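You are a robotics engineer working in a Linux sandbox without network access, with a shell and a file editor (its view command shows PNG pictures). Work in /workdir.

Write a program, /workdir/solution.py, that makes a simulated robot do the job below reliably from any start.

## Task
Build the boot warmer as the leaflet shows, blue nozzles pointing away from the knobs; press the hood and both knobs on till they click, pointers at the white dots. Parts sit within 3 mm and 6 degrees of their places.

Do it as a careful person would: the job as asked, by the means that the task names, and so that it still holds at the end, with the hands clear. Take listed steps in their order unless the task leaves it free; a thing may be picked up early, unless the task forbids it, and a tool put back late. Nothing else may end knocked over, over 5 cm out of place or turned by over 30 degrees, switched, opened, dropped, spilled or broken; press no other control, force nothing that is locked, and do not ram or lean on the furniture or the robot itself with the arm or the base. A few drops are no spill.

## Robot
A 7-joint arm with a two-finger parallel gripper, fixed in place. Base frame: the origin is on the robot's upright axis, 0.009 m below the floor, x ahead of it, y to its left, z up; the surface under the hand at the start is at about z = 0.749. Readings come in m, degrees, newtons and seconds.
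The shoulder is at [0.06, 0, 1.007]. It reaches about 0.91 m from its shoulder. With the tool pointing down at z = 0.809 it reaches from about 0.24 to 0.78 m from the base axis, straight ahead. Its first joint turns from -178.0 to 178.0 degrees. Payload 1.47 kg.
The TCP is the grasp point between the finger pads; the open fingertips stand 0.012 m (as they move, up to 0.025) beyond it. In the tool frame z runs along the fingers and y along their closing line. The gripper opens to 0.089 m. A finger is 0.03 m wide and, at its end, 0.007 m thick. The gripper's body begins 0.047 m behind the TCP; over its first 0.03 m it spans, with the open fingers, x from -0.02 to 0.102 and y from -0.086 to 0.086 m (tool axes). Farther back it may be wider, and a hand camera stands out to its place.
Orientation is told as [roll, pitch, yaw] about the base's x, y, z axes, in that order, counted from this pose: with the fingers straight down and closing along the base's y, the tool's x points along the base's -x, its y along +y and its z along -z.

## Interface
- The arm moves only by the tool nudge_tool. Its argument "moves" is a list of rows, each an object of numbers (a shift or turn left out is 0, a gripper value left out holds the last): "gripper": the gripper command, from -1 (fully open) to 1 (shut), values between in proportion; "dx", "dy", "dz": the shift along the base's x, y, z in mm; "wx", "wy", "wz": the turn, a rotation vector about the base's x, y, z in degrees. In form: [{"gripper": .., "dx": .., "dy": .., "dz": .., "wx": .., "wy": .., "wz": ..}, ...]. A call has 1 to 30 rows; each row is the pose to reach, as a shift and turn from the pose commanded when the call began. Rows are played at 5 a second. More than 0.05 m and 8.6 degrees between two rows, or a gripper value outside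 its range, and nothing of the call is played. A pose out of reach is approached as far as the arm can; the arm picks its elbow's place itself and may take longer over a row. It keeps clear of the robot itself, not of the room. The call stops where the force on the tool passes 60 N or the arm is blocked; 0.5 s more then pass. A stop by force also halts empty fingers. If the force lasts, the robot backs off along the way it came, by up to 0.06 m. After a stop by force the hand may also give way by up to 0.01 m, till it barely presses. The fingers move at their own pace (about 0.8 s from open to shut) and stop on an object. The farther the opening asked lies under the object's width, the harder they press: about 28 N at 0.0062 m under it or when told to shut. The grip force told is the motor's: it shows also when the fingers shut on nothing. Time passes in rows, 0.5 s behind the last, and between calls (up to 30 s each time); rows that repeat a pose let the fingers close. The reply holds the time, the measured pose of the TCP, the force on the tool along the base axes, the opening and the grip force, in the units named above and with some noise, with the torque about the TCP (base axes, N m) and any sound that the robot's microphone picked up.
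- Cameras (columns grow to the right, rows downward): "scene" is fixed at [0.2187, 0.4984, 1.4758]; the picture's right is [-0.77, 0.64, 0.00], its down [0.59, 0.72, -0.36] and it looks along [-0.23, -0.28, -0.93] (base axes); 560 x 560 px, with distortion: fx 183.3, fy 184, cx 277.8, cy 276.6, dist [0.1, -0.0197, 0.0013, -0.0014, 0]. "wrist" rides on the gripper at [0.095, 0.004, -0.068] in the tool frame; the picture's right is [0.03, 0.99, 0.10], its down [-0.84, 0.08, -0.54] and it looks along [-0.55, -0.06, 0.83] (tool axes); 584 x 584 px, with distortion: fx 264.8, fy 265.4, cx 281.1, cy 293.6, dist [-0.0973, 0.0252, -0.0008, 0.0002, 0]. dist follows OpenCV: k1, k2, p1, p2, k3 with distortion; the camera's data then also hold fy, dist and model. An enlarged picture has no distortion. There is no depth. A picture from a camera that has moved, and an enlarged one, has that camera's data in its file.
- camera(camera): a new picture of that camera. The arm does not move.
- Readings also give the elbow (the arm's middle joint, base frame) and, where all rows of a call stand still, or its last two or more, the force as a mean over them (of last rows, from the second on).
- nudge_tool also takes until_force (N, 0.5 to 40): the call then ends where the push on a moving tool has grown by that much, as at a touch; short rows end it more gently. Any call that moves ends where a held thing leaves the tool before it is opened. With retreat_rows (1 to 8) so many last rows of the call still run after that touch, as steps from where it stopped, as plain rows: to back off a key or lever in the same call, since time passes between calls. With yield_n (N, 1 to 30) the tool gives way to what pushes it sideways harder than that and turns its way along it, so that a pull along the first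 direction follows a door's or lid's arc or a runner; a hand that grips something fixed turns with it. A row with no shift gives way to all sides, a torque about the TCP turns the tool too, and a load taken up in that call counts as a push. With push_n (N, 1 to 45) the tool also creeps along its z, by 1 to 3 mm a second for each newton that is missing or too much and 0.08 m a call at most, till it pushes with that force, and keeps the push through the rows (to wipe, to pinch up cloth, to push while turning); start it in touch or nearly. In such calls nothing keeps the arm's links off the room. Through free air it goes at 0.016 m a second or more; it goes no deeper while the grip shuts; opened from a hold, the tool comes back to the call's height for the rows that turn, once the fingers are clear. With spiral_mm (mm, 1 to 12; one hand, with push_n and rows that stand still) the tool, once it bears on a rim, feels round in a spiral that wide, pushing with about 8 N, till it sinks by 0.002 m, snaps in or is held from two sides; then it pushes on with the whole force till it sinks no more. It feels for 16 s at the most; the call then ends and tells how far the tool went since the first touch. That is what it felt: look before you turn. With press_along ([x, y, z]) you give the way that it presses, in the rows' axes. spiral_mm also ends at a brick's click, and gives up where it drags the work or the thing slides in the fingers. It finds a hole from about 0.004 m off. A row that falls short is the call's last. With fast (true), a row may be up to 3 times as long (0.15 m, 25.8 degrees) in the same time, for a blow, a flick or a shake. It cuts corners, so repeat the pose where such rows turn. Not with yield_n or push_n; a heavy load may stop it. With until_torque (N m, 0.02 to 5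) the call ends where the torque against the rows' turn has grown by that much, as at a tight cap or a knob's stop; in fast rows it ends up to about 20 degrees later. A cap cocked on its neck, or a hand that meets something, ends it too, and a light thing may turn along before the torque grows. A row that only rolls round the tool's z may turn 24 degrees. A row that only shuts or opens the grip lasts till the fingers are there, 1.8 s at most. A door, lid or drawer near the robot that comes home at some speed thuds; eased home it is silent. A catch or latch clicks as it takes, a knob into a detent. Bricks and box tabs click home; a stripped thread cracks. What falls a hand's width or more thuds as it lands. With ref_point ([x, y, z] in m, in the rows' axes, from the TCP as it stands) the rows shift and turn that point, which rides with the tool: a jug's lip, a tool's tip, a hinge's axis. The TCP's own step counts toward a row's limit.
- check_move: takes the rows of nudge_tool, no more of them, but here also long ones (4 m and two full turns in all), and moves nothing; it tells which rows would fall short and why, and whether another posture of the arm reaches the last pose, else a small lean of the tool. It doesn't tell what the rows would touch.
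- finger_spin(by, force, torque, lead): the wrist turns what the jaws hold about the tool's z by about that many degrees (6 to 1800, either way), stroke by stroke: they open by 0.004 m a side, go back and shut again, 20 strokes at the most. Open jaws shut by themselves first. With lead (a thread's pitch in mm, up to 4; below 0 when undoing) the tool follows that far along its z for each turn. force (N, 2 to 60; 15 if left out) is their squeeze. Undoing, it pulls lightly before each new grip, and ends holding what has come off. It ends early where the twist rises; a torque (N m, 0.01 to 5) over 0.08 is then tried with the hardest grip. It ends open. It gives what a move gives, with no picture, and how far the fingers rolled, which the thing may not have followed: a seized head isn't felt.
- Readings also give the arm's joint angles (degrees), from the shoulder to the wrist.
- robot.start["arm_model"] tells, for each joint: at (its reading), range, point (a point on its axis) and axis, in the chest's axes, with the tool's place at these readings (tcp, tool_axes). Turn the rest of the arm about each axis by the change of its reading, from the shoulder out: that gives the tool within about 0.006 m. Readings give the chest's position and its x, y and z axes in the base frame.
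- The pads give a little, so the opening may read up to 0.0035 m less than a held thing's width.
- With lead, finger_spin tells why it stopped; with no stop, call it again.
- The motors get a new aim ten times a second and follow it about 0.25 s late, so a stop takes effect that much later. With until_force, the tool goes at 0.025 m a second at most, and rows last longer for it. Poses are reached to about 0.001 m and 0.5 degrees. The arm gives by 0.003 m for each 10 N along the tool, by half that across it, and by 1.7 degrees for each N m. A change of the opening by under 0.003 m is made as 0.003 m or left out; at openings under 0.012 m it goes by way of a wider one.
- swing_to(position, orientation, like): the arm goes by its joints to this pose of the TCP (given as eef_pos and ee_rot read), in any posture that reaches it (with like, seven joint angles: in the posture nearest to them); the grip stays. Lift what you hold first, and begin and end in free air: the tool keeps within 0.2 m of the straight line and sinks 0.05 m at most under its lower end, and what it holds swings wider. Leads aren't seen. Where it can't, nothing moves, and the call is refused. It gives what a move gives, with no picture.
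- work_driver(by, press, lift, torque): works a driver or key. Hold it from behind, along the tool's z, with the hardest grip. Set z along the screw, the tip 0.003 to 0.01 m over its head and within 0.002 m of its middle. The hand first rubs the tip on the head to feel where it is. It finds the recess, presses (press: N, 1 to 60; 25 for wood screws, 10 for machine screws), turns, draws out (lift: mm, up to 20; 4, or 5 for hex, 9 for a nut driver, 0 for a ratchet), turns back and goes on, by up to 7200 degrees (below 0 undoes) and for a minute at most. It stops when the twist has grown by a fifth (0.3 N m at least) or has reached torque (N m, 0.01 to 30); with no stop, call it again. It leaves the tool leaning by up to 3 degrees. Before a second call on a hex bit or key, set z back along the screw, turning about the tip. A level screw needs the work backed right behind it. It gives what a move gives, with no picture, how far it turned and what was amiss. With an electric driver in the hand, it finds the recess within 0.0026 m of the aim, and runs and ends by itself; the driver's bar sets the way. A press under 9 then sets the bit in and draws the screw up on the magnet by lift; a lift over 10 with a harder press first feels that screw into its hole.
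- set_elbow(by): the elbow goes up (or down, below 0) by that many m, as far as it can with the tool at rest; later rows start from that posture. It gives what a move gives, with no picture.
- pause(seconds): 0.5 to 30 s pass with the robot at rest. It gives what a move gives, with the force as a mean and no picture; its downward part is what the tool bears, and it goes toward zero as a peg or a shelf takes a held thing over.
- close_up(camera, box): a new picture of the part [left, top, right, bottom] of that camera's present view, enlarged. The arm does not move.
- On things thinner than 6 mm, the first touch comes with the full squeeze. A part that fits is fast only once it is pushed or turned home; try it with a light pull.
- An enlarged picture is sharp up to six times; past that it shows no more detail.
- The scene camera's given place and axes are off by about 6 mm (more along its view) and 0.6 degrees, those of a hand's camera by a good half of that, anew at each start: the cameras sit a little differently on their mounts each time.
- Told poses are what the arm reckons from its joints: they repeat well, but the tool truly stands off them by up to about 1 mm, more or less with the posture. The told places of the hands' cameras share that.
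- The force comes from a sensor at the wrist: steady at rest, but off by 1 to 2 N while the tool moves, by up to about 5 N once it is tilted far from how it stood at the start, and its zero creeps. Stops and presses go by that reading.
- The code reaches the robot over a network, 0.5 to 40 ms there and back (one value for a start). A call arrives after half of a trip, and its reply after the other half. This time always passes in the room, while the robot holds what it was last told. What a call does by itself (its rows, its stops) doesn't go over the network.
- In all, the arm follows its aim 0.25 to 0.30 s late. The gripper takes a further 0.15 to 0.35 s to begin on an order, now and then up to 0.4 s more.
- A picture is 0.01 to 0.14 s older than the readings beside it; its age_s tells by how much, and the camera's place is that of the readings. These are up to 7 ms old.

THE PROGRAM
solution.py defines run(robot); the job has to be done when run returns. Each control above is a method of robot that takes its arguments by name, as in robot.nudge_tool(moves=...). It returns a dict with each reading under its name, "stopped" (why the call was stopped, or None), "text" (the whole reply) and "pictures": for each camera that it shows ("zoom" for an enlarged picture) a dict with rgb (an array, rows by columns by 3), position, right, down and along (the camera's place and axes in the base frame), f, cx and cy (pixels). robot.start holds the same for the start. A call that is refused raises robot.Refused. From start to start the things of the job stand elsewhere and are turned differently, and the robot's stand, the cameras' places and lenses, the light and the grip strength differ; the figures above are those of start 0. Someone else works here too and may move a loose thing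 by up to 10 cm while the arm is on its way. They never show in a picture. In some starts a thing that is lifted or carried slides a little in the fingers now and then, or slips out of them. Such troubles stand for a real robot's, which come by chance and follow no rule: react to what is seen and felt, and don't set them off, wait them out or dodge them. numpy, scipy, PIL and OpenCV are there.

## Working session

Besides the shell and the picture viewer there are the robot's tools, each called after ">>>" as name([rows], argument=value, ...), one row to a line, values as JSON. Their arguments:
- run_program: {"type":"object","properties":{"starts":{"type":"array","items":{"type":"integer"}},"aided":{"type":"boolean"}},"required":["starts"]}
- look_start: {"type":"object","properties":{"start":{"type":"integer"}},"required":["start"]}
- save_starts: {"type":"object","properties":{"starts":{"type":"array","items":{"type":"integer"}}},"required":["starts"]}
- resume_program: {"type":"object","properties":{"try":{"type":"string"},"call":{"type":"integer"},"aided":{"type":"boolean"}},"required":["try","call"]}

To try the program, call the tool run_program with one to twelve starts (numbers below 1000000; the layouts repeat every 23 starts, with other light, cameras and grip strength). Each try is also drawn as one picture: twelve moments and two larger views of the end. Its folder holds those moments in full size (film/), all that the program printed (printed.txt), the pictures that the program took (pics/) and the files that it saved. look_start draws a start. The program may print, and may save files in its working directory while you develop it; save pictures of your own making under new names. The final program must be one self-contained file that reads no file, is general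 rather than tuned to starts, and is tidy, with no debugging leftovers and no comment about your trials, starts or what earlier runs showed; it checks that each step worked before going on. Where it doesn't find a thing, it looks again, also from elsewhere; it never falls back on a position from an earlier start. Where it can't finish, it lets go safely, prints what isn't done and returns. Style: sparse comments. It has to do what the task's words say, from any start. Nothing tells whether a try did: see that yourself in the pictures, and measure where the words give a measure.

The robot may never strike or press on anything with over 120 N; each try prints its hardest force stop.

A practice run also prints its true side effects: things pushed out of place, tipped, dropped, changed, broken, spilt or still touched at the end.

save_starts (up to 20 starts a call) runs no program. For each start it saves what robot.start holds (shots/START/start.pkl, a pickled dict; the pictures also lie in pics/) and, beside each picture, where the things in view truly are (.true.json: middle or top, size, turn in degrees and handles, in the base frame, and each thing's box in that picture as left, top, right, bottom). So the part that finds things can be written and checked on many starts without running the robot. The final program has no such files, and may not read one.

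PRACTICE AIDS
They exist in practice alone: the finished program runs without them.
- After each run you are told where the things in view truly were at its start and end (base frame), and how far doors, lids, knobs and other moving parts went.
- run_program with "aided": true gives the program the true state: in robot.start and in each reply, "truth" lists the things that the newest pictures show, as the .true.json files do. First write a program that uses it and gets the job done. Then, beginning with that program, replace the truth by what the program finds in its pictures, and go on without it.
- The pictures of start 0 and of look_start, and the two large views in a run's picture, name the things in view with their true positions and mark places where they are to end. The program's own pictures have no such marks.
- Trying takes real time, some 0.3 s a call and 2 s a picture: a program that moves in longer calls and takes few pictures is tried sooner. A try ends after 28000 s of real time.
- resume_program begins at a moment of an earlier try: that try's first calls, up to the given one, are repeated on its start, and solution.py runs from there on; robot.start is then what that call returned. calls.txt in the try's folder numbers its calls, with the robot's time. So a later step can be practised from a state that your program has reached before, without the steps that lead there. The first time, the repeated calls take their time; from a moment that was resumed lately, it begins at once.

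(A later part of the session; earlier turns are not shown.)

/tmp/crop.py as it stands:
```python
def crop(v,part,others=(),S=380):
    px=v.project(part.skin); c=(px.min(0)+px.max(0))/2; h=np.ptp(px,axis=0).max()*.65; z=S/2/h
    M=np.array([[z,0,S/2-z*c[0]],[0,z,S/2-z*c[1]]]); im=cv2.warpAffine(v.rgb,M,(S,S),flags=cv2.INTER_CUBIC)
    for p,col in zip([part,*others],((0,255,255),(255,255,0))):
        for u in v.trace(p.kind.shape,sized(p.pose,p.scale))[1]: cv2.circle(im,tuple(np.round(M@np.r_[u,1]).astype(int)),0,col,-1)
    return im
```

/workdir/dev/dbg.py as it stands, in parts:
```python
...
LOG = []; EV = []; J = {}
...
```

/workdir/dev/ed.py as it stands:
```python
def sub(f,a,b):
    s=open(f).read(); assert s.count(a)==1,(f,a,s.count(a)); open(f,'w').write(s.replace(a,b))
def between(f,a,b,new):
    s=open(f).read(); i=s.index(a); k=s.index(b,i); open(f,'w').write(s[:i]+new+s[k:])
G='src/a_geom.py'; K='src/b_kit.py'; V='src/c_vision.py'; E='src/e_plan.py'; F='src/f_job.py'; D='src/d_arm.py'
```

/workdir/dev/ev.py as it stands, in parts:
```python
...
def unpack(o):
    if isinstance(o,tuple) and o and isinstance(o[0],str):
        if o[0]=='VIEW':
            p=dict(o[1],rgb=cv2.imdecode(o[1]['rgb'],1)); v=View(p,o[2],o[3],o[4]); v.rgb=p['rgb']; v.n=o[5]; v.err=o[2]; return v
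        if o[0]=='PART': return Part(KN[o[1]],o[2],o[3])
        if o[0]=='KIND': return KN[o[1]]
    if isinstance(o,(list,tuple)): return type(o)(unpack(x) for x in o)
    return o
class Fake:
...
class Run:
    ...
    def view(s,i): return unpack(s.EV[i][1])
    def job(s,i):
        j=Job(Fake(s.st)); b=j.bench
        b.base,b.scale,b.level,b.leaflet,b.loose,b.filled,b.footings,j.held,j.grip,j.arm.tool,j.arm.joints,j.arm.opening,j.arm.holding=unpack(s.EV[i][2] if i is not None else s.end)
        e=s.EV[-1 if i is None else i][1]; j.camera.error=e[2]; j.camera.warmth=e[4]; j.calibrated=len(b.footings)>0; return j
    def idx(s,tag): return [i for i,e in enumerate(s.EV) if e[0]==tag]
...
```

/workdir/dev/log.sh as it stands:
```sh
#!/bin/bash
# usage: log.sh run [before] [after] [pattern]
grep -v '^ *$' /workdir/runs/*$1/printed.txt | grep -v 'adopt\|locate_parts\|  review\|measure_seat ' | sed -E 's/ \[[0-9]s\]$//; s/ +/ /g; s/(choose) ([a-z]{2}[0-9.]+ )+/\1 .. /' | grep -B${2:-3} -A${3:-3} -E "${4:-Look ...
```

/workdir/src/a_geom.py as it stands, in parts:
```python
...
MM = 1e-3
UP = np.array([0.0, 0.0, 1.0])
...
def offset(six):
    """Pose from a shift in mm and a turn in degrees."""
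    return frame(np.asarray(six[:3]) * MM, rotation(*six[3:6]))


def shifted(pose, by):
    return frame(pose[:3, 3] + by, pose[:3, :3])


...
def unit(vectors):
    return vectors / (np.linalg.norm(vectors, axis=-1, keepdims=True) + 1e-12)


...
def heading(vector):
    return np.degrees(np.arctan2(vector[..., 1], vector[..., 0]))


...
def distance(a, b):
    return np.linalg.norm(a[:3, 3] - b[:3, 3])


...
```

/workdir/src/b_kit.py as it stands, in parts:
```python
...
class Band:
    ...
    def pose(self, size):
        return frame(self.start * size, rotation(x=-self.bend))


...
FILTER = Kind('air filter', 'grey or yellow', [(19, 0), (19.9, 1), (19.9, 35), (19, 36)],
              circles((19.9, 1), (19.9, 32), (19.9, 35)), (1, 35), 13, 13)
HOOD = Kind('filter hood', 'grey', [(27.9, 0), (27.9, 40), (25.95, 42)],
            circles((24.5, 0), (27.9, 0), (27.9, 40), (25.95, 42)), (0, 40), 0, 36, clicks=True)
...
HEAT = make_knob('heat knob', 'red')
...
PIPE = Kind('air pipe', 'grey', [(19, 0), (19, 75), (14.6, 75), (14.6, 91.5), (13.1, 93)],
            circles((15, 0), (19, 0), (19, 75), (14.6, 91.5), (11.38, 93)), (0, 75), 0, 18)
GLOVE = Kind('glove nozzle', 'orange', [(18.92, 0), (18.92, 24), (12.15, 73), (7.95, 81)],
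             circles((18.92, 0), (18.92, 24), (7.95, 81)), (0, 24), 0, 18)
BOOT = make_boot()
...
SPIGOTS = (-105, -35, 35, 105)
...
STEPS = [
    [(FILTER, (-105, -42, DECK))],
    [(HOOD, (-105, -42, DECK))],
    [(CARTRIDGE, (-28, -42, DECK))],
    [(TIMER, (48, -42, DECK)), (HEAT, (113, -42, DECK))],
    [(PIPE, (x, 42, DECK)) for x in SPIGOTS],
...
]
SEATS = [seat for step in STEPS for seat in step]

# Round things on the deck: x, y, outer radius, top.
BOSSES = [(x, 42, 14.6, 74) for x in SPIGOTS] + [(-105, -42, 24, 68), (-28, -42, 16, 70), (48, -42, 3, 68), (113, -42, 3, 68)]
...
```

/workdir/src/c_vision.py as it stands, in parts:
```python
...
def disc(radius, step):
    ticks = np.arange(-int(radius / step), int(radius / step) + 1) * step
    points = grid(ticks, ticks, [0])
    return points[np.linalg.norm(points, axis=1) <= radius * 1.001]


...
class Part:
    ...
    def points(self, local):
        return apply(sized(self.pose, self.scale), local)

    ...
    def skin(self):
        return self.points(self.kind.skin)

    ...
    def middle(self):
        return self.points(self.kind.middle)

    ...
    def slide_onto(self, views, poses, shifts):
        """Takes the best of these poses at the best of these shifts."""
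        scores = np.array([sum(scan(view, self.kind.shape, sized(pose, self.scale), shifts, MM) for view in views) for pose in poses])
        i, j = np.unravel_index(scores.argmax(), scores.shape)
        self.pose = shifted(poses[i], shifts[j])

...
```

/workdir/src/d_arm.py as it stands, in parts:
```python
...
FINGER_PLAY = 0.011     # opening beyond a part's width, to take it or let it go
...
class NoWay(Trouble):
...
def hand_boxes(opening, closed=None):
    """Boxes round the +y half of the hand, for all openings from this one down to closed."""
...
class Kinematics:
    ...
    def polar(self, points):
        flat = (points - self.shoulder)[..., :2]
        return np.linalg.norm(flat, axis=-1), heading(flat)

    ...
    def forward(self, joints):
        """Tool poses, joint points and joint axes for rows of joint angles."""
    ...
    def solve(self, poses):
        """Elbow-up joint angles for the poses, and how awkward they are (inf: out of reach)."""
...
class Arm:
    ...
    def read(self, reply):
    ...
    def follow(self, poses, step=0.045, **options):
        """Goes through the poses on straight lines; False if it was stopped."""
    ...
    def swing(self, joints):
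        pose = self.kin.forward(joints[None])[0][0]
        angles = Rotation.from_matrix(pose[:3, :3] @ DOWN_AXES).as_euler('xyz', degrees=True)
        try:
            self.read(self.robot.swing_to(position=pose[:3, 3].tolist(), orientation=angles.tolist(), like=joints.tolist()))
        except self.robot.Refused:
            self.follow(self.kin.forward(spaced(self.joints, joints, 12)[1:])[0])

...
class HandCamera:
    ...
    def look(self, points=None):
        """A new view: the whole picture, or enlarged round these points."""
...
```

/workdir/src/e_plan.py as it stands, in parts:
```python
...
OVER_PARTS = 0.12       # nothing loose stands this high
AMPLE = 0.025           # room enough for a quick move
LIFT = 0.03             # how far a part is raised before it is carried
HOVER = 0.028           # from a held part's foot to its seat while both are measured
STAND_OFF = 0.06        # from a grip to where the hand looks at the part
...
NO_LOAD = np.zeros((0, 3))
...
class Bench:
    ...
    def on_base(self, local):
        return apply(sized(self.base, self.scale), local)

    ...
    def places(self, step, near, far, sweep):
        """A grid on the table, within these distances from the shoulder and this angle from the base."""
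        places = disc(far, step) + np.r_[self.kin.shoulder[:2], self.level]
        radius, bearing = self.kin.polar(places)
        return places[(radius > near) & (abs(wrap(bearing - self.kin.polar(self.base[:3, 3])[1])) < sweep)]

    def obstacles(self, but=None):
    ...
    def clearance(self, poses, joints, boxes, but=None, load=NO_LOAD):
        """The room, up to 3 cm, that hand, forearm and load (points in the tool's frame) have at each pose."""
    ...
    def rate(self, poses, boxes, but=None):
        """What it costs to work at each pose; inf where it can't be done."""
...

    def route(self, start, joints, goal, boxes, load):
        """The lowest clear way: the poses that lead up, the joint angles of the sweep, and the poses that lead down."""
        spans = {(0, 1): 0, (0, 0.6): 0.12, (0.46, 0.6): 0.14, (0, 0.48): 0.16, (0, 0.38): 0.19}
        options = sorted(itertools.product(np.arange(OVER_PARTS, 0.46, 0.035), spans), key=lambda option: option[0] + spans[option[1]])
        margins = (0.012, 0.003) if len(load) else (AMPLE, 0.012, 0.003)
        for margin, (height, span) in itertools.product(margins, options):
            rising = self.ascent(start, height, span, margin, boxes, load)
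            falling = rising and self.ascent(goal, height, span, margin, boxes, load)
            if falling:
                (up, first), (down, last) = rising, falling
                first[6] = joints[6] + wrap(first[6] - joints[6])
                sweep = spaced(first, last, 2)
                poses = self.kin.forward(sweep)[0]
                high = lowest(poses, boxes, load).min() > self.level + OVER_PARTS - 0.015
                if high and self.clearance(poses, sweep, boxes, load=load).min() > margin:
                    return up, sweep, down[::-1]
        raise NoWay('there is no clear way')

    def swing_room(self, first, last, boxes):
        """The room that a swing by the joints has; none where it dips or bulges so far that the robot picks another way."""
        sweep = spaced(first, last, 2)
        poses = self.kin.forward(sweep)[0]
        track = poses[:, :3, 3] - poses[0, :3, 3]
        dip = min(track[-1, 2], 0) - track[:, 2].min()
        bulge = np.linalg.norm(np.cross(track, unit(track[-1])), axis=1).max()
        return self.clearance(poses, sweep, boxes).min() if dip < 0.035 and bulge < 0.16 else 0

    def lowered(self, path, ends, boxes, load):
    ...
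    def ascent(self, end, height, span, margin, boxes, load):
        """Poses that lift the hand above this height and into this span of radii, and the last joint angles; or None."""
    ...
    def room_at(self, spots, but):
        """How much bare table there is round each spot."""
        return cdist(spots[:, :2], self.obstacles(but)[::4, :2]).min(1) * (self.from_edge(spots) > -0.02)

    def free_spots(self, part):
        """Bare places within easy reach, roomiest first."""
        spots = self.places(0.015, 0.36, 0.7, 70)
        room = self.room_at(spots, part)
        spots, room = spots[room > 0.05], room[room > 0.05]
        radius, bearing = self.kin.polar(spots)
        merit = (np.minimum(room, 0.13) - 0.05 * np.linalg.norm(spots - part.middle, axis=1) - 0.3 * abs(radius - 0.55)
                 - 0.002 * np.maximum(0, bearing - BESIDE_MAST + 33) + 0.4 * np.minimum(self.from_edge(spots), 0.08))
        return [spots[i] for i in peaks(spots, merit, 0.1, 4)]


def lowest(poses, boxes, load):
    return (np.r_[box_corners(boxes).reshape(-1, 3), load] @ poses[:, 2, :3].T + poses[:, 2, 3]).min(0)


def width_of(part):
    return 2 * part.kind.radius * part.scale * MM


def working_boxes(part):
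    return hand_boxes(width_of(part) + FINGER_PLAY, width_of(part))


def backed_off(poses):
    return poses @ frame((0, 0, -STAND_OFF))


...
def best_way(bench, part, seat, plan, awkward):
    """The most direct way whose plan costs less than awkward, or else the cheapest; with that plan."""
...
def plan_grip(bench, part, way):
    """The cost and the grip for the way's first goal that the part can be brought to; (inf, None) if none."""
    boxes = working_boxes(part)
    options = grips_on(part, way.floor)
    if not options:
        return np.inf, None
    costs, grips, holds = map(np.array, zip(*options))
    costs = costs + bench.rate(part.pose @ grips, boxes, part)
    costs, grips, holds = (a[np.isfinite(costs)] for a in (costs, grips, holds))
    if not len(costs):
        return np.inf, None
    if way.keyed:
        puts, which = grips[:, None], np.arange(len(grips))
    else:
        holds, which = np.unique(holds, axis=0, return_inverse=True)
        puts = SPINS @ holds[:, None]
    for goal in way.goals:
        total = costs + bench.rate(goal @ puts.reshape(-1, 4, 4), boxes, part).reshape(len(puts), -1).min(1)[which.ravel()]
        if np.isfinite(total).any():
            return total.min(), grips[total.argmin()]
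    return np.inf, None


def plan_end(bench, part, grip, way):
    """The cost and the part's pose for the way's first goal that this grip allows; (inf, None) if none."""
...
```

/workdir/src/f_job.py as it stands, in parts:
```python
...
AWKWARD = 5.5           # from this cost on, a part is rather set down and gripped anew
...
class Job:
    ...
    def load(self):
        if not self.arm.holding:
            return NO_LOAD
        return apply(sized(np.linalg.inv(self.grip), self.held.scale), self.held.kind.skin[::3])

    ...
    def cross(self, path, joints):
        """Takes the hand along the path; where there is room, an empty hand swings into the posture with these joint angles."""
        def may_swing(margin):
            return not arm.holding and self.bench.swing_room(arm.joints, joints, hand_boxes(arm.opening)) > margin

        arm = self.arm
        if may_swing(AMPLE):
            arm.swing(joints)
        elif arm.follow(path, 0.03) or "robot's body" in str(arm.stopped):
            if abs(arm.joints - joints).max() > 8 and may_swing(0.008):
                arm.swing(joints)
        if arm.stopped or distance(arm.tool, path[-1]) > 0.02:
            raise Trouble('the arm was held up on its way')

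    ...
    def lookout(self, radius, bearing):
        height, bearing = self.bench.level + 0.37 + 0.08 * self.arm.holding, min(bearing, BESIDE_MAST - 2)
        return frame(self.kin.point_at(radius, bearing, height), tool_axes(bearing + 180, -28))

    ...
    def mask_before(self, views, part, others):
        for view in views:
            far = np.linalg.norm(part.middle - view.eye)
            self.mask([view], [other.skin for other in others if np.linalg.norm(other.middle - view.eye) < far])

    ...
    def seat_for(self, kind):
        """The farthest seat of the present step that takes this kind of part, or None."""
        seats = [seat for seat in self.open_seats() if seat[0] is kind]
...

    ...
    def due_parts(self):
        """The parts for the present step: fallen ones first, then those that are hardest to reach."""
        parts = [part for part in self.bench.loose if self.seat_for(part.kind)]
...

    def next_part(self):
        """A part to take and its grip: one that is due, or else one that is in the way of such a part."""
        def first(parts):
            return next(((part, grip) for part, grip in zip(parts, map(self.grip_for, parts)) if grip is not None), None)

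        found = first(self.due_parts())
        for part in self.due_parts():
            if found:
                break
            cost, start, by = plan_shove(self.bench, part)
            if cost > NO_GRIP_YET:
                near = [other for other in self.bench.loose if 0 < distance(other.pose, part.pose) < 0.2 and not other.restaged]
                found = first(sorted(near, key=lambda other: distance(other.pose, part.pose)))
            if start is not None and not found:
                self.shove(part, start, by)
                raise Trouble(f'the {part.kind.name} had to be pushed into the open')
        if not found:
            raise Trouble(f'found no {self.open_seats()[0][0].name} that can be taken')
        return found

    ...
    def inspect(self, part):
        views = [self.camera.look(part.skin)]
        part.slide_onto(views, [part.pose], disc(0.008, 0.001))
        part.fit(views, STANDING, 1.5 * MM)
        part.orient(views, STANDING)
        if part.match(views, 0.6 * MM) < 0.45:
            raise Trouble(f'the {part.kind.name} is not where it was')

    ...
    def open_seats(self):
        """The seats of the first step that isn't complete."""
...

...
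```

```bash
cd /workdir; cat > dev/t_dry.py <<'EOF'
# planner-only run of the whole job on stored layouts
exec(open('/workdir/dev/ev.py').read())
LAY=pickle.load(open('/workdir/dev/lay.pkl','rb'))
def short(k): return k.name.split()[k in (PIPE,FILTER,HOOD)][:2]
def mk(n):
    st,state=LAY[n]; j=Job(Fake(st)); b=j.bench
    b.base,b.scale,b.level,b.leaflet,b.loose,b.filled,b.footings,j.held,j.grip,j.arm.tool,j.arm.joints,j.arm.opening,j.arm.holding=unpack(state); j.calibrated=True
    return j
def go(j,goal,o):
    a=j.arm; t=time.time()
    try: up,sw,down=j.bench.route(a.tool,a.joints,goal,hand_boxes(a.opening),j.load()); 
    except NoWay: o.append('NOWAY')
    else:
        if len(up)+len(down)>4: o.append('wind%d+%d/%.0fs'%(len(up),len(down),time.time()-t))
    a.tool=goal; a.joints=j.kin.solve(goal)[0][0]
def dry(j,o,stop=15):
    b,a=j.bench,j.arm
    for _ in range(26):
        if len(b.filled)>=stop: break
        j.shove=lambda p,s,by: (go(j,shifted(s,STAND_OFF*UP),o),setattr(p,'pose',shifted(p.pose,by)),setattr(a,'tool',shifted(s,by+STAND_OFF*UP)))
        try: p,g=j.next_part()
        except Trouble as e:
            o.append('PUSH' if 'pushed' in str(e) else 'NOPART')
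            if 'pushed' in str(e): continue
            break
        a.opening=width_of(p)+FINGER_PLAY; c=b.rate((p.pose@g)[None],working_boxes(p),p)[0]
        go(j,backed_off(p.pose@g),o)
        b.loose.remove(p); j.held,j.grip,a.holding,a.opening=p,g,True,width_of(p); a.tool=shifted(p.pose@g,LIFT*UP)
        seat=j.seat_for(p.kind)
        way,end=best_way(b,p,seat,lambda way: plan_end(b,p,g,way),AWKWARD-2)
        if way is None: o.append('NOEND'); break
        go(j,shifted(end@g,(HOVER+way.final*p.kind.entry*p.scale*MM)*UP),o)
        a.holding=False; p.pose=end; a.tool=backed_off(end@g); a.joints=j.kin.solve(a.tool)[0][0]
        if way.final: b.filled.append(seat)
        else: p.restaged=True; p.pose=shifted(p.pose,(b.level-p.skin[:,2].min())*UP); b.loose.append(p)
        if c>1.3 or not way.final: o.append('%s%s%.1f'%(short(p.kind),'' if way.final else '>',c))
if __name__=='__main__' and len(sys.argv)>1 and sys.argv[0].endswith('t_dry.py'):
  for n in map(int,sys.argv[1:]):
    j=mk(n); o=[]; t=time.time(); dry(j,o)
    print(n,'L%d'%(n%23),len(j.bench.filled),*o,'%.0fs'%(time.time()-t),flush=True)
EOF
export OMP_NUM_THREADS=1 OPENBLAS_NUM_THREADS=1
(python dev/t_dry.py 74 80 81 59 83 84 85 86 87 88 89 90 > /tmp/d1.txt 2>&1 &
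python dev/t_dry.py 91 92 93 94 95 96 97 98 99 100 101 102 > /tmp/d2.txt 2>&1; wait); cat /tmp/d1.txt /tmp/d2.txt
```

```text
74 L5 15 NOWAY bo1.6 39s
80 L11 15 24s
81 L12 15 gl1.4 bo>0.5 25s
59 L13 15 25s
83 L14 15 24s
84 L15 15 bo>0.6 27s
85 L16 15 he1.5 26s
86 L17 15 24s
87 L18 15 gl1.9 bo1.4 23s
88 L19 15 25s
89 L20 15 ti1.5 25s
90 L21 15 25s
91 L22 15 24s
92 L0 15 24s
93 L1 15 bo>0.6 27s
94 L2 15 he1.6 bo1.4 24s
95 L3 15 bo>0.4 24s
96 L4 15 bo>0.7 24s
97 L5 15 NOWAY bo1.5 39s
98 L6 15 he1.7 25s
99 L7 15 24s
100 L8 15 25s
101 L9 15 bo2.1 bo>0.9 24s
102 L10 15 bo>0.6 26s
```

```bash
cd /workdir; cat > /tmp/e.py <<'EOF'
exec(open('dev/ed.py').read())
sub(E,'''    def route(self, start, joints, goal, boxes, load):
        """The lowest clear way: the poses that lead up, the joint angles of the sweep, and the poses that lead down."""
''','''    def route(self, start, joints, goal, boxes, load):
        """A clear way: the poses that lead up, the joint angles of the sweep, and the poses that lead down."""
        with contextlib.suppress(NoWay):
            return self.lowest_route(start, joints, goal, boxes, load)
        lead, tail = (self.way_out(end, boxes, load) for end in (start, goal))
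        up, sweep, down = self.lowest_route(lead[-1], joints, tail[-1], boxes, load)
        return lead[1:] + up, sweep, down + tail[:0:-1]

    def way_out(self, start, boxes, load):
        """Poses that wind from start, by small random steps, to where the hand can rise over everything."""
        chance, paths = np.random.default_rng(0), [(0, [start])]
        for _ in range(120):
            paths.sort(key=lambda option: option[0])
            _, path = paths.pop() if paths else (0, [start])
            if self.ascent(path[-1], OVER_ALL, (0, 0.48), 0.006, boxes, load):
                return path
            steps = chance.normal(0, (12, 12, 12, 5, 5, 8), (40, 6))
            poses = np.array([path[-1] @ offset(step * share) for step in steps for share in (0.35, 0.7, 1)])
            joints, strain = self.kin.solve(poses)
            room = (self.clearance(poses, joints, boxes, load=load) * np.isfinite(strain)).reshape(-1, 3).min(1)
            ends = poses[2::3]
            merit = ends[:, 2, 3] - 0.5 * self.kin.polar(ends[:, :3, 3])[0] + 2 * room - 0.02 * strain[2::3] - 0.006 * len(path)
            paths += [(merit[i], [*path, ends[i]]) for i in np.argsort(-merit)[:4] if room[i] > 0.003]
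        raise NoWay('there is no clear way')

    def lowest_route(self, start, joints, goal, boxes, load):
''')
sub(E,'''AMPLE = 0.025 ''','''OVER_ALL = 0.30
AMPLE = 0.025 ''')
EOF
python /tmp/e.py; export OMP_NUM_THREADS=1; python dev/t_dry.py 74 97
cat > /tmp/a.py <<'EOF'
exec(open('/workdir/dev/ev.py').read())
R=Run('027_start97'); j=R.job(None); b=j.bench; a=j.arm
t=time.time()
boxes=hand_boxes(a.opening)
P=b.way_out(a.tool,boxes,NO_LOAD); print(time.time()-t)
for p in P:
    q,s=j.kin.solve(p); print(p[:3,3]*1e3,p[:3,2],q.round(),s,b.clearance(p[None],q,boxes)*1e3)
EOF
python /tmp/a.py
```

```text
74 L5 15 bo1.6 51s
97 L5 15 bo1.5 50s
1.0486979484558105
[671.5 255.8 873.8] [-0.18  0.39 -0.9 ] [[ 14.  48.   0.  64.  26.  74. 102.]] [0.] [10.53]
[691.07 260.52 895.56] [-0.23  0.62 -0.75] [[ 9. 57.  0. 51. 40. 84. 88.]] [0.37] [28.63]
[705.61 241.48 922.29] [-0.23  0.69 -0.69] [[ 6. 60.  1. 42. 45. 90. 80.]] [0.78] [30.]
[694.7  231.25 933.26] [-0.2   0.71 -0.68] [[ 5. 52.  0. 55. 46. 86. 78.]] [0.16] [30.]
[710.42 228.76 956.43] [-0.09  0.7  -0.71] [[ 5. 47.  0. 60. 46. 79. 63.]] [0.02] [30.]
```

```bash
cd /workdir; cat > /tmp/e.py <<'EOF'
exec(open('dev/ed.py').read())
sub(E,'''    def free_spots(self, part):
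        """Bare places within easy reach, roomiest first."""
        spots = self.places(0.015, 0.36, 0.7, 70)
        room = self.room_at(spots, part)
''','''    def behind_pipes(self, points):
        """Which of the points lie close behind the row of spigots, as seen from the robot."""
        spigots = self.on_base([(x, 42, 0) for x in SPIGOTS])[:, :2]
        return cdist(points[:, :2], spigots + 0.09 * unit(spigots - self.kin.shoulder[:2])).min(1) < 0.065

    def free_spots(self, part):
        """Bare places within easy reach, roomiest first."""
        spots = self.places(0.015, 0.36, 0.7, 70)
        room = self.room_at(spots, part) * ~self.behind_pipes(spots)
''')
sub(F,'''    def next_part(self):
        """A part to take and its grip: one that is due, or else one that is in the way of such a part."""
''','''    def hemmed_parts(self):
        """The nozzles that are better moved now, before the pipes bar the way to them."""
        due = self.open_seats() == FIRST_PIPES
        return [part for part in self.bench.loose if due and part.kind in (GLOVE, BOOT) and self.bench.behind_pipes(part.middle[None])]

    def next_part(self):
        """A part to take and its grip: one that is due, or else one that is in the way of such a part."""
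''')
sub(F,"found = first(self.due_parts())","found = first(self.hemmed_parts() + self.due_parts())")
sub(K,'''SEATS = [seat for step in STEPS for seat in step]
''','''SEATS = [seat for step in STEPS for seat in step]
FIRST_PIPES = STEPS[4]
''')
EOF
python /tmp/e.py; export OMP_NUM_THREADS=1 OPENBLAS_NUM_THREADS=1
(python dev/t_dry.py 74 80 81 59 83 84 85 86 87 88 89 90 > /tmp/d1.txt 2>&1 &
python dev/t_dry.py 91 92 93 94 95 96 97 98 99 100 101 102 > /tmp/d2.txt 2>&1; wait); cat /tmp/d1.txt /tmp/d2.txt | grep -E '>|NO|wind'
```

```text
74 L5 15 bo>0.7 25s
81 L12 15 gl1.4 bo>0.5 26s
84 L15 15 bo>0.6 28s
93 L1 15 bo>0.6 29s
95 L3 15 bo>0.4 25s
96 L4 15 bo>0.7 24s
97 L5 15 bo>0.8 25s
101 L9 15 bo2.1 bo>0.9 22s
102 L10 15 bo>0.6 24s
```

```bash
cd /workdir; dev/log.sh 027_start98 5 1 | head -90
```

```text
 let_go #0 None
 #9 t14 {} p[ 453. -56.6 1115.2] F[ 0.2 -0.1 0.2] o88.8 out of reach, approached as far as the arm can: row 1 (row 1: the arm would meet the robot's body; short by 0.009 
Looking again: the arm was held up on its way.
 let_go #9 None
 #15 t20 {} p[ 452.8 -57.2 1114.9] F[ 0.2 -0.4 -0.1] o88.8 out of reach, approached as far as the arm can: row 1 (row 1: the arm would meet the robot's body; short by 0.0
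Looking again: the arm was held up on its way.
 let_go #15 None
--
 press #198 F 8 sank 11.0 of 13.0
 insert #198 True foot [ 0.93 -0.19 0.04] click False q[ 57. 53. -34. 65. 27. 69. 62.]
 measure_seated #201 scent cartridge [ 0.26 1.15 -0. ] tilt 0.5 m0.79
 next_part #201 == heat knob r0.47 b36 tilt -0 t273
 inspect #207 [ -0.94 -7.14 17.07 -4.32 -179.94 -0.02] m0.44
Looking again: the heat knob is not where it was.
 let_go #207 None
 choose .. miss [] next boot n0.39 air pi0.35
 next_part #242 == heat knob r0.47 b36 tilt -0 t313
 inspect #247 [ -2.85 2.29 17.09 -5.42 179.92 -0.01] m0.47
 inspect #252 [ -2.07 -3.21 17. 1.96 -179.95 -0.06] m0.94
 inspect #257 [ 0.43 0.87 0. -0. 0. 120.44] m0.51
Looking again: the heat knob does not keep still.
 let_go #257 None
--
 insert #613 True foot [ 0.09 0.03 -0.38] click False q[ -8. 39. 53. 84. -31. 73. -96.]
 measure_seated #616 air pipe [0.38 0.43 0. ] tilt 0.2 m0.82
 next_part #616 == boot nozzle r0.66 b72 tilt -0 t889
 inspect #623 [-0.31 -0.1 -0.1 0.05 -0.03 0.12] m0.89
 #630 t922 {} p[416.7 502.7 998.2] F[-1.2 -0.1 0. ] o0.0 heard: thud | stopped in row 7: the held thing left the tool
Looking again: the part slipped out of the fingers.
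 let_go #632 None
--
 press #836 F 12 sank 0.2 of 4.4
 insert #836 True foot [ 0.33 -0.75 2.18] click False q[40. 30. 13. 75. -6. 78. 14.]
 measure_seated #839 boot nozzle [ 0.26 0.08 -0.02] tilt 0.1 m0.87
 next_part #839 == boot nozzle r0.47 b17 tilt -0 t1219
 inspect #844 [-7. -2.32 -0.01 -0.01 0.01 16.1 ] m0.26
Looking again: the boot nozzle is not where it was.
 let_go #844 None
```

```bash
cd /workdir; cat /tmp/crop.py; cp /tmp/crop.py dev/crop.py; cat > /tmp/a.py <<'EOF'
exec(open('/workdir/dev/ev.py').read()); exec(open('/workdir/dev/crop.py').read())
R=Run('027_start98')
print(R.st['joint angles'])
for n,name,o,r in R.LOG[:16]: print(n,name,np.array(r['eef_pos'])*1e3,np.round(r['joint angles']),str(r['stopped'])[:230])
ims=[]
for i in R.idx('inspect'):
    n=R.EV[i][1][5]
    if 205<n<310:
        v=R.view(i); T=[x for x in R.EV[i][3] if x['name']=='heat knob']; j=R.job(i); p=[p for p in j.bench.loose if p.kind is HEAT][0]
        print(n,T and (T[0]['centre'],T[0]['yaw']),p.middle*1e3,p.tilt)
        ims.append(cv2.resize(v.rgb[...,::-1],(300,300)))
cv2.imwrite('v/a.png',np.hstack(ims))
EOF
python /tmp/a.py
```

```text
def crop(v,part,others=(),S=380):
    px=v.project(part.skin); c=(px.min(0)+px.max(0))/2; h=np.ptp(px,axis=0).max()*.65; z=S/2/h
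    M=np.array([[z,0,S/2-z*c[0]],[0,z,S/2-z*c[1]]]); im=cv2.warpAffine(v.rgb,M,(S,S),flags=cv2.INTER_CUBIC)
    for p,col in zip([part,*others],((0,255,255),(255,255,0))):
        for u in v.trace(p.kind.shape,sized(p.pose,p.scale))[1]: cv2.circle(im,tuple(np.round(M@np.r_[u,1]).astype(int)),0,col,-1)
    return im
[-96.0, -54.9, 49.5, 118.7, 39.3, 100.9, 126.8]
2 nudge_tool [ 402.3  -76.9 1080.5] [-96. -55.  50. 119.  39. 101. 127.] None
3 nudge_tool [ 441.9  -70.4 1100.5] [-64. -44.  36. 129.  33.  72.  23.] None
4 nudge_tool [ 454.2  -66.3 1114.9] [-48. -43.  28. 134.  29.  59. -23.] None
5 nudge_tool [ 454.2  -65.9 1114.9] [-49. -43.  28. 134.  29.  59. -23.] None
6 nudge_tool [ 454.5  -65.4 1114.7] [-49. -43.  28. 134.  29.  59. -23.] None
8 nudge_tool [ 454.5  -65.4 1114.7] [-49. -43.  28. 134.  29.  59. -23.] None
9 nudge_tool [ 453.   -56.6 1115.2] [-50. -44.  29. 134.  32.  61. -25.] None
11 nudge_tool [ 454.   -66.4 1114.7] [-51. -44.  29. 134.  30.  60. -24.] None
12 nudge_tool [ 454.8  -66.7 1114.9] [-51. -44.  29. 134.  30.  60. -24.] None
14 nudge_tool [ 454.7  -66.6 1115. ] [-51. -44.  29. 134.  30.  60. -24.] None
15 nudge_tool [ 452.8  -57.2 1114.9] [-50. -45.  29. 134.  31.  60. -24.] None
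17 nudge_tool [ 452.9  -57.4 1115. ] [-50. -44.  29. 134.  31.  60. -24.] None
18 nudge_tool [ 500.7   -2.3 1115.2] [-48. -37.  36. 128.  32.  58. -24.] None
19 nudge_tool [ 499.8   -3.6 1115.1] [-48. -37.  36. 128.  32.  58. -25.] None
20 nudge_tool [ 499.8   -3.6 1115.1] [-48. -37.  36. 128.  32.  58. -25.] None
22 nudge_tool [ 499.8   -3.6 1115.1] [-48. -37.  36. 128.  32.  58. -25.] None
207 ([0.441, 0.278, 0.753], 121.0) [441.37 278.31 753.25] 0.015907057753151283
247 ([0.441, 0.278, 0.753], 121.0) [440.72 278.16 753.26] 0.008929557678604363
252 ([0.441, 0.278, 0.753], 121.0) [440.29 274.53 753.25] 179.98631309965597
257 ([0.441, 0.278, 0.753], 121.0) [441.7  278.08 753.35] 0.06758721825230322
298 ([0.441, 0.278, 0.753], 121.0) [440.91 278.2  753.3 ] 0.012441993602371934
303 ([0.441, 0.278, 0.753], 121.0) [439.65 282.14 753.31] 179.97635706565913
308 ([0.441, 0.278, 0.753], 121.0) [441.26 278.2  753.27] 0.03905061748485021
```

View /workdir/v/a.png

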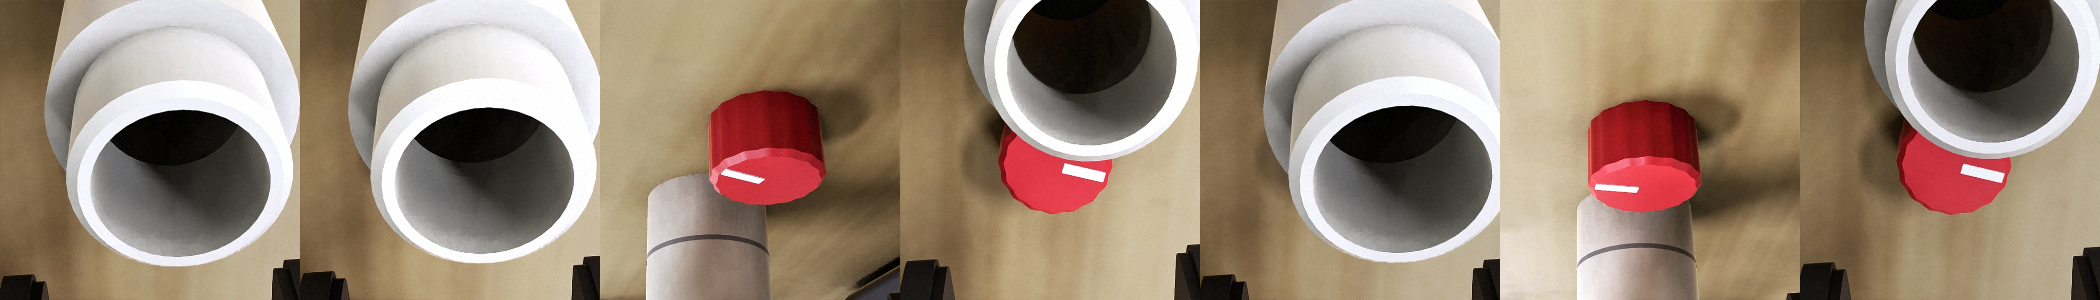

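```bash
cd /workdir; cat > /tmp/a.py <<'EOF'
exec(open('/workdir/dev/ev.py').read()); exec(open('/workdir/dev/crop.py').read())
R=Run('027_start98'); j=R.job(R.idx('inspect')[0]); b=j.bench
q0=np.array([-50,-44,29,134,32,61,-25.]); P=j.kin.forward(q0[None])[0]
for G in (P[0],j.lookout(.4,j.kin.polar(b.base[:3,3])[1]-50)):
    q1=j.kin.solve(G)[0][0]; sw=np.linspace(q0,q1,9); PP=j.kin.forward(sw)[0]
    print(q1.round(), (lowest(PP,hand_boxes(.088),NO_LOAD)-b.level), b.clearance(PP,sw,hand_boxes(.088)))
ims=[]
for name in ('027_start98','027_start101','027_start102'):
    R=Run(name)
    print(name)
    for i,e in enumerate(R.EV):
        if e[0] in('inspect','put_down'):
            j=R.job(i)
            if len(j.bench.filled)>=13:
                print(' ',e[0],e[1][5],[(x['centre'],x['yaw']) for x in e[3] if x['name']=='boot nozzle' and x['centre'][2]<.9],[((p.points((0,11.4,0))[:2]).round(3).tolist(),round(heading(p.pose[:3,0]))) for p in j.bench.loose])
EOF
python /tmp/a.py; for r in 98 101 102; do dev/log.sh 027_start$r 4 0 "boot nozzle is not"; done
```

```text
[ -8. -37.   0. 136.   1.  53.  -1.] [0.35 0.36 0.36 0.36 0.36 0.36 0.36 0.36 0.35] [-0.03 -0.03 -0.04 -0.03 -0.02 -0.    0.01  0.03  0.03]
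[-10. -37.   0. 136.  -0.  53.   0.] [0.35 0.36 0.36 0.36 0.36 0.36 0.36 0.36 0.35] [-0.03 -0.03 -0.04 -0.03 -0.02 -0.    0.01  0.03  0.03]
027_start98
  inspect 623 [([0.676, 0.151, 0.779], 87.0), ([0.255, 0.624, 0.779], 79.0)] [([0.255, 0.624], 79), ([0.675, 0.151], 86)]
  inspect 702 [([0.676, 0.151, 0.779], 87.0), ([0.285, 0.489, 0.762], 121.0)] [([0.675, 0.151], 86), ([0.254, 0.504], 123)]
  put_down 712 [([0.676, 0.151, 0.779], 87.0), ([0.262, 0.503, 0.79], -44.0)] [([0.675, 0.151], 86)]
  inspect 722 [([0.676, 0.151, 0.779], 87.0), ([0.26, 0.505, 0.762], -87.0)] [([0.675, 0.151], 86), ([0.282, 0.476], -52)]
  inspect 728 [([0.676, 0.151, 0.779], 87.0), ([0.26, 0.505, 0.762], -87.0)] [([0.675, 0.151], 86), ([0.279, 0.48], -126)]
  put_down 795 [([0.676, 0.151, 0.779], 87.0), ([0.499, 0.131, 0.816], 105.0)] [([0.675, 0.151], 86)]
  inspect 805 [([0.676, 0.151, 0.779], 87.0), ([0.495, 0.097, 0.767], 142.0)] [([0.675, 0.151], 86), ([0.5, 0.132], 106)]
  inspect 844 [([0.495, 0.097, 0.767], 142.0)] [([0.5, 0.132], 106)]
  inspect 899 [([0.495, 0.097, 0.767], 142.0)] [([0.511, 0.124], 142)]
027_start101
  inspect 477 [([0.264, 0.736, 0.765], -107.0), ([0.661, 0.483, 0.778], -153.0)] [([0.662, 0.484], -153), ([0.163, 0.8], -91)]
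  inspect 533 [([0.264, 0.736, 0.765], -107.0), ([0.661, 0.483, 0.778], -153.0)] [([0.662, 0.484], -154), ([0.231, 0.742], -107)]
  inspect 561 [([0.661, 0.483, 0.778], -153.0)] [([0.662, 0.484], -154)]
  put_down 571 [([0.609, 0.307, 0.806], -52.0)] []
  inspect 581 [([0.608, 0.307, 0.778], -53.0)] [([0.61, 0.307], -53)]
027_start102
  inspect 530 [([0.209, 0.536, 0.77], -155.0), ([0.777, 0.121, 0.77], 40.0)] [([0.777, 0.121], 40), ([0.209, 0.536], -153)]
  put_down 540 [([0.209, 0.536, 0.77], -155.0), ([0.594, 0.149, 0.798], -96.0)] [([0.209, 0.536], -153)]
  inspect 549 [([0.127, 0.572, 0.752], 14.0), ([0.596, 0.149, 0.77], -97.0)] [([0.209, 0.536], -153), ([0.595, 0.148], -96)]
  inspect 604 [([0.127, 0.572, 0.752], 14.0), ([0.596, 0.149, 0.77], -97.0)] [([0.596, 0.149], -97), ([0.149, 0.599], 14)]
  put_down 615 [([0.186, 0.444, 0.808], -37.0), ([0.596, 0.149, 0.77], -97.0)] [([0.596, 0.149], -97)]
  inspect 627 [([0.177, 0.467, 0.77], -27.0), ([0.596, 0.149, 0.77], -97.0)] [([0.596, 0.149], -97), ([0.186, 0.443], -38)]
  inspect 652 [([0.177, 0.467, 0.77], -27.0)] [([0.186, 0.443], -38)]
  inspect 692 [([0.177, 0.467, 0.77], -27.0)] [([0.176, 0.467], -27)]
 insert #836 True foot [ 0.33 -0.75 2.18] click False q[40. 30. 13. 75. -6. 78. 14.]
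 measure_seated #839 boot nozzle [ 0.26 0.08 -0.02] tilt 0.1 m0.87
 next_part #839 == boot nozzle r0.47 b17 tilt -0 t1219
 inspect #844 [-7. -2.32 -0.01 -0.01 0.01 16.1 ] m0.26
Looking again: the boot nozzle is not where it was.
--
 measure_seated #928 boot nozzle [ 0.86 -0.64 -0.06] tilt 0.4 m0.89
 let_go #928 None
 choose miss [] next 
 let_go #964 None
END filled 15 calls 968 t 1392 cpu 188 | worst [1.18 1.43 1. ] | arm was held up on its way; arm was held up on its way; heat knob is not where it was; heat knob does not
 insert #469 True foot [-0.34 0.02 0.08] click False q[ 45. 36. 7. 73. -13. 66. 60.]
 measure_seated #472 air pipe [ 0.08 0.16 -0. ] tilt 0.1 m0.77
 next_part #472 == boot nozzle r0.81 b84 tilt -40 t696
 inspect #477 [ 0.52 -0.14 0. -0. -0. -3.38] m0.09
Looking again: the boot nozzle is not where it was.
--
 measure_seated #601 boot nozzle [0.14 0.38 0.6 ] tilt 0.2 m0.89
 let_go #601 None
 choose miss [] next 
 let_go #637 None
END filled 15 calls 641 t 942 cpu 110 | worst [1.65 1.01 2. ] | boot nozzle is not where it was
 measure_grip #540 [-0.85 0.05 -0.69 0.06 -0.2 -0.03] m0.88
 put_down #544 at [584.66 148.93 769.8 ] tilt 0
 next_part #544 == boot nozzle r0.56 b75 tilt -0 t741
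 inspect #549 [ 2.47 -7.21 -0.01 0. 0. -0.09] m0.08
Looking again: the boot nozzle is not where it was.
--
 insert #644 True foot [0.06 0.2 0.66] click False q[43. 30. 15. 78. -9. 73. 27.]
 measure_seated #647 boot nozzle [ 0.09 0.83 -0.15] tilt 0.2 m0.92
 next_part #647 == boot nozzle r0.45 b75 tilt -0 t914
 inspect #652 [ 8.19 4.99 0.01 -0. -0.01 -1.6 ] m0.18
Looking again: the boot nozzle is not where it was.
--
 measure_seated #708 boot nozzle [ 0.17 0.65 -1.3 ] tilt 0.3 m0.91
 let_go #708 None
 choose miss [] next 
 let_go #743 None
END filled 15 calls 747 t 1046 cpu 131 | worst [1.22 0.99 2. ] | boot nozzle is not where it was; boot nozzle is not where it was
```

```bash
cd /workdir; cat > /tmp/a.py <<'EOF'
exec(open('/workdir/dev/ev.py').read())
for name,a,b_ in (('027_start102',543,550),('027_start101',470,478)):
    R=Run(name)
    for n,nm,o,r in R.LOG:
        if a<=n<=b_: print(n,nm,o,round(r['time_s'],1),np.array(r['eef_pos'])*1e3,np.round(r['joint angles']),r.get('heard'),str(r['stopped'])[:60])
    last=None
    for e in R.EV:
        c=[(x['centre'],x['yaw']) for x in e[3] if x['name']=='boot nozzle' and x['centre'][0]<.3]
        if c and c!=last: print(e[0],e[1][5],c); last=c
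        if c: seen=e[1][5]
        if a-150<e[1][5]<a and c: print('seen',e[1][5],end=' ')
EOF
python /tmp/a.py
```

```text
543 nudge_tool {} 739.6 [587.6 149.7 771.6] [ 23.  44. -13.  86.  16.  71.  11.] None None
544 nudge_tool {} 741.4 [607.  147.1 827.9] [ 22.  43. -13.  77.  15.  80.  12.] None None
545 nudge_tool {} 745.0 [ 607.6  147.  1022.6] [ 18.  42. -12.  47.  14. 110.  16.] None None
546 swing_to {} 748.2 [ 203.6  545.6 1018.7] [ 75.  17.   0.  86.  -0.  76. 139.] None None
547 nudge_tool {'until_force': 8} 756.5 [205.  544.9 825.7] [ 74.  27.   1. 104.  -0.  48. 139.] None None
548 nudge_tool {} 757.4 [205.  544.9 826. ] [ 74.  27.   1. 105.  -0.  48. 139.] None None
550 nudge_tool {} 758.6 [204.8 544.5 877.9] [ 74.  23.   1. 102.  -0.  55. 139.] None None
views_from 6 [([0.209, 0.536, 0.77], -155.0)]
seen 402 seen 403 seen 412 seen 417 seen 427 seen 428 seen 437 seen 452 seen 458 seen 468 seen 469 seen 478 seen 483 seen 493 seen 494 seen 503 seen 508 seen 518 seen 519 seen 524 seen 530 seen 540 inspect 549 [([0.127, 0.572, 0.752], 14.0)]
put_down 615 [([0.186, 0.444, 0.808], -37.0)]
inspect 627 [([0.177, 0.467, 0.77], -27.0)]
470 nudge_tool {} 694.9 [509.6 486.6 942. ] [ 45.  36.   7.  73. -13.  66.  60.] None None
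471 nudge_tool {} 696.5 [ 498.5  487.3 1001. ] [ 46.  33.   7.  67. -12.  74.  60.] None None
473 nudge_tool {} 698.4 [ 499.4  486.9 1059. ] [ 47.  36.   7.  54. -12.  85.  58.] None None
474 swing_to {} 700.1 [ 111.7  762.7 1061.6] [ 94.  43.   0.  53. -34.  60.  60.] None None
475 nudge_tool {'until_force': 8} 710.5 [111.9 762.4 815.7] [ 95.  54.  -7.  72. -45.  34.  82.] None None
476 nudge_tool {} 711.4 [112.1 762.2 815.8] [ 95.  54.  -7.  72. -45.  34.  82.] None None
478 nudge_tool {} 713.0 [112.6 762.6 886.2] [ 94.  48.  -4.  72. -42.  39.  77.] None None
views_from 6 [([0.163, 0.8, 0.778], -90.0)]
seen 328 seen 329 seen 338 seen 343 seen 356 seen 357 seen 366 seen 373 seen 383 seen 384 seen 393 seen 398 seen 408 seen 409 seen 418 seen 423 seen 435 seen 436 seen 445 seen 451 seen 462 seen 463 inspect 477 [([0.264, 0.736, 0.765], -107.0)]
```

```bash
cd /workdir; cat > /tmp/e.py <<'EOF'
exec(open('dev/ed.py').read())
between(F,"        def may_swing(margin):","        if arm.stopped or distance(arm.tool, path[-1])",'''        def may_swing(posture, margin):
            return not arm.holding and self.bench.swing_room(arm.joints, posture, hand_boxes(arm.opening)) > margin

        arm = self.arm
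        if may_swing(joints, AMPLE):
            arm.swing(joints)
        elif arm.follow(path, 0.03) or "robot's body" in str(arm.stopped):
            for posture in (joints, self.kin.solve(arm.tool)[0][0]):
                if abs(arm.joints - posture).max() > 8 and may_swing(posture, SCANT):
                    arm.swing(posture)
                    break
''')
sub(E,'''        return self.clearance(poses, sweep, boxes).min() if dip < 0.035 and bulge < 0.16 else 0
''','''        room = self.clearance(poses, sweep, boxes)
        leaving_mast = np.logical_and.accumulate((room <= SCANT) & (lowest(poses, boxes, NO_LOAD) > self.level + OVER_ALL))
        return room[~leaving_mast].min(initial=room[-1]) if dip < 0.035 and bulge < 0.16 else 0
''')
sub(E,'''LIFT = 0.03  ''','''SCANT = 0.008
LIFT = 0.03  ''')
sub(E,'''    def route(self, start''','''    def shade(self, poses, part):
        """How much other things hide the part from the hand's camera at each pose, from 0 to 1."""
        eyes = poses[:, :3] @ np.r_[EYE, 1]
        sight = part.middle + np.linspace(0.15, 1, 20)[:, None, None] * (eyes - part.middle)
        return (1 - KDTree(self.obstacles(part)).query(sight, distance_upper_bound=0.02)[0].min(0) / 0.016).clip(0, 1)

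    def route(self, start''')
sub(E,'''    costs = costs + bench.rate(part.pose @ grips, boxes, part)
''','''    costs = costs + bench.rate(part.pose @ grips, boxes, part) + 4 * bench.shade(backed_off(part.pose @ grips), part)
''')
sub(D,'''MAST = ''','''EYE = np.array([0.095, 0.004, -0.068])  # about where the camera sits on the tool
MAST = ''')
sub(F,'''        views = [self.camera.look(part.skin)]
        part.slide_onto(views, [part.pose], disc(0.008, 0.001))
''','''        views = [self.camera.look(part.skin)]
        self.mask_before(views, part, [other for other in self.bench.loose if other is not part])
        part.slide_onto(views, [part.pose], disc(0.008, 0.001))
''')
EOF
python /tmp/e.py;  export OMP_NUM_THREADS=1 OPENBLAS_NUM_THREADS=1
(python dev/t_dry.py 74 80 81 59 83 84 85 86 87 88 89 90 > /tmp/d1.txt 2>&1 &
python dev/t_dry.py 91 92 93 94 95 96 97 98 99 100 101 102 > /tmp/d2.txt 2>&1; wait); cat /tmp/d1.txt /tmp/d2.txt | tr '\n' ';'; dev/log.sh 027_start95 6 1 "keep still" | head -20
```

```text
Traceback (most recent call last):;  File "/workdir/dev/t_dry.py", line 39, in <module>;    j=mk(n); o=[]; t=time.time(); dry(j,o);                                  ~~~^^^^^;  File "/workdir/dev/t_dry.py", line 21, in dry;    try: p,g=j.next_part();             ~~~~~~~~~~~^^;  File "/workdir/src/f_job.py", line 280, in next_part;    found = first(self.hemmed_parts() + self.due_parts());  File "/workdir/src/f_job.py", line 278, in first;    return next(((part, grip) for part, grip in zip(parts, map(self.grip_for, parts)) if grip is not None), None);  File "/workdir/src/f_job.py", line 278, in <genexpr>;    return next(((part, grip) for part, grip in zip(parts, map(self.grip_for, parts)) if grip is not None), None);                                                ~~~^^^^^^^^^^^^^^^^^^^^^^^^^^^^^^^^^^;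  File "/workdir/src/f_job.py", line 263, in grip_for;    return best_way(self.bench, part, self.seat_for(part.kind), lambda way: plan_grip(self.bench, part, way), AWKWARD)[1];           ~~~~~~~~^^^^^^^^^^^^^^^^^^^^^^^^^^^^^^^^^^^^^^^^^^^^^^^^^^^^^^^^^^^^^^^^^^^^^^^^^^^^^^^^^^^^^^^^^^^^^^^^^^^;  File "/workdir/src/e_plan.py", line 322, in best_way;    cost, found = plan(way);                  ~~~~^^^^^;  File "/workdir/src/f_job.py", line 263, in <lambda>;    return best_way(self.bench, part, self.seat_for(part.kind), lambda way: plan_grip(self.bench, part, way), AWKWARD)[1];                                                                            ~~~~~~~~~^^^^^^^^^^^^^^^^^^^^^^^;  File "/workdir/src/e_plan.py", line 337, in plan_grip;    costs = costs + bench.rate(part.pose @ grips, boxes, part) + 4 * bench.shade(backed_off(part.pose @ grips), part);                                                                     ~~~~~~~~~~~^^^^^^^^^^^^^^^^^^^^^^^^^^^^^^^^^^^^^;  File "/workdir/src/e_plan.py", line 98, in shade;    eyes = poses[:, :3] @ np.r_[EYE, 1];                                ^^^;NameError: name 'EYE' is not defined;Traceback (most recent call last):;  File "/workdir/dev/t_dry.py", line 39, in <module>;    j=mk(n); o=[]; t=time.time(); dry(j,o);                                  ~~~^^^^^;  File "/workdir/dev/t_dry.py", line 21, in dry;    try: p,g=j.next_part();             ~~~~~~~~~~~^^;  File "/workdir/src/f_job.py", line 280, in next_part;    found = first(self.hemmed_parts() + self.due_parts());  File "/workdir/src/f_job.py", line 278, in first;    return next(((part, grip) for part, grip in zip(parts, map(self.grip_for, parts)) if grip is not None), None);  File "/workdir/src/f_job.py", line 278, in <genexpr>;    return next(((part, grip) for part, grip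 in zip(parts, map(self.grip_for, parts)) if grip is not None), None);                                                ~~~^^^^^^^^^^^^^^^^^^^^^^^^^^^^^^^^^^;  File "/workdir/src/f_job.py", line 263, in grip_for;    return best_way(self.bench, part, self.seat_for(part.kind), lambda way: plan_grip(self.bench, part, way), AWKWARD)[1];           ~~~~~~~~^^^^^^^^^^^^^^^^^^^^^^^^^^^^^^^^^^^^^^^^^^^^^^^^^^^^^^^^^^^^^^^^^^^^^^^^^^^^^^^^^^^^^^^^^^^^^^^^^^^;  File "/workdir/src/e_plan.py", line 322, in best_way;    cost, found = plan(way);                  ~~~~^^^^^;  File "/workdir/src/f_job.py", line 263, in <lambda>;    return best_way(self.bench, part, self.seat_for(part.kind), lambda way: plan_grip(self.bench, part, way), AWKWARD)[1];                                                                            ~~~~~~~~~^^^^^^^^^^^^^^^^^^^^^^^;  File "/workdir/src/e_plan.py", line 337, in plan_grip;    costs = costs + bench.rate(part.pose @ grips, boxes, part) + 4 * bench.shade(backed_off(part.pose @ grips), part);                                                                     ~~~~~~~~~~~^^^^^^^^^^^^^^^^^^^^^^^^^^^^^^^^^^^^^;  File "/workdir/src/e_plan.py", line 98, in shade;    eyes = poses[:, :3] @ np.r_[EYE, 1];                                ^^^;NameError: name 'EYE' is not defined; measure_grip #394 [ 1.55 0.34 -0.74 0.14 -5.37 -0.28] m0.88
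Looking again: the heat knob does not keep still.
 let_go #413 None
--
 measure_grip #777 [ 0.29 0.14 -0.27 0.12 -0.15 0.44] m0.91
 insert #783 True foot [-0.65 1.04 0.24] click False q[ 66. 21. -16. 89. 7. 61. -2.]
 measure_seated #786 boot nozzle [0.26 0.81 0.04] tilt 0.2 m0.90
 let_go #786 None
 choose miss [] next 
 let_go #821 None
END filled 15 calls 825 t 1204 cpu 149 | worst [1.14 1.2 1. ] | part slipped out of fingers; part slipped out of fingers; heat knob does not keep stillTraceback (most recent call last):
  File "/tmp/e.py", line 31, in <module>
    sub(D,'''MAST = ''','''EYE = np.array([0.095, 0.004, -0.068])  # about where the camera sits on the tool
    ~~~^^^^^^^^^^^^^^^^^^^^^^^^^^^^^^^^^^^^^^^^^^^^^^^^^^^^^^^^^^^^^^^^^^^^^^^^^^^^^^^^^^^^^^^^^^^^^^^^^^^^^
    MAST = ''')
    ^^^^^^^^^^^
  File "<string>", line 2, in sub
AssertionError: ('src/d_arm.py', 'MAST = ', 2)
```

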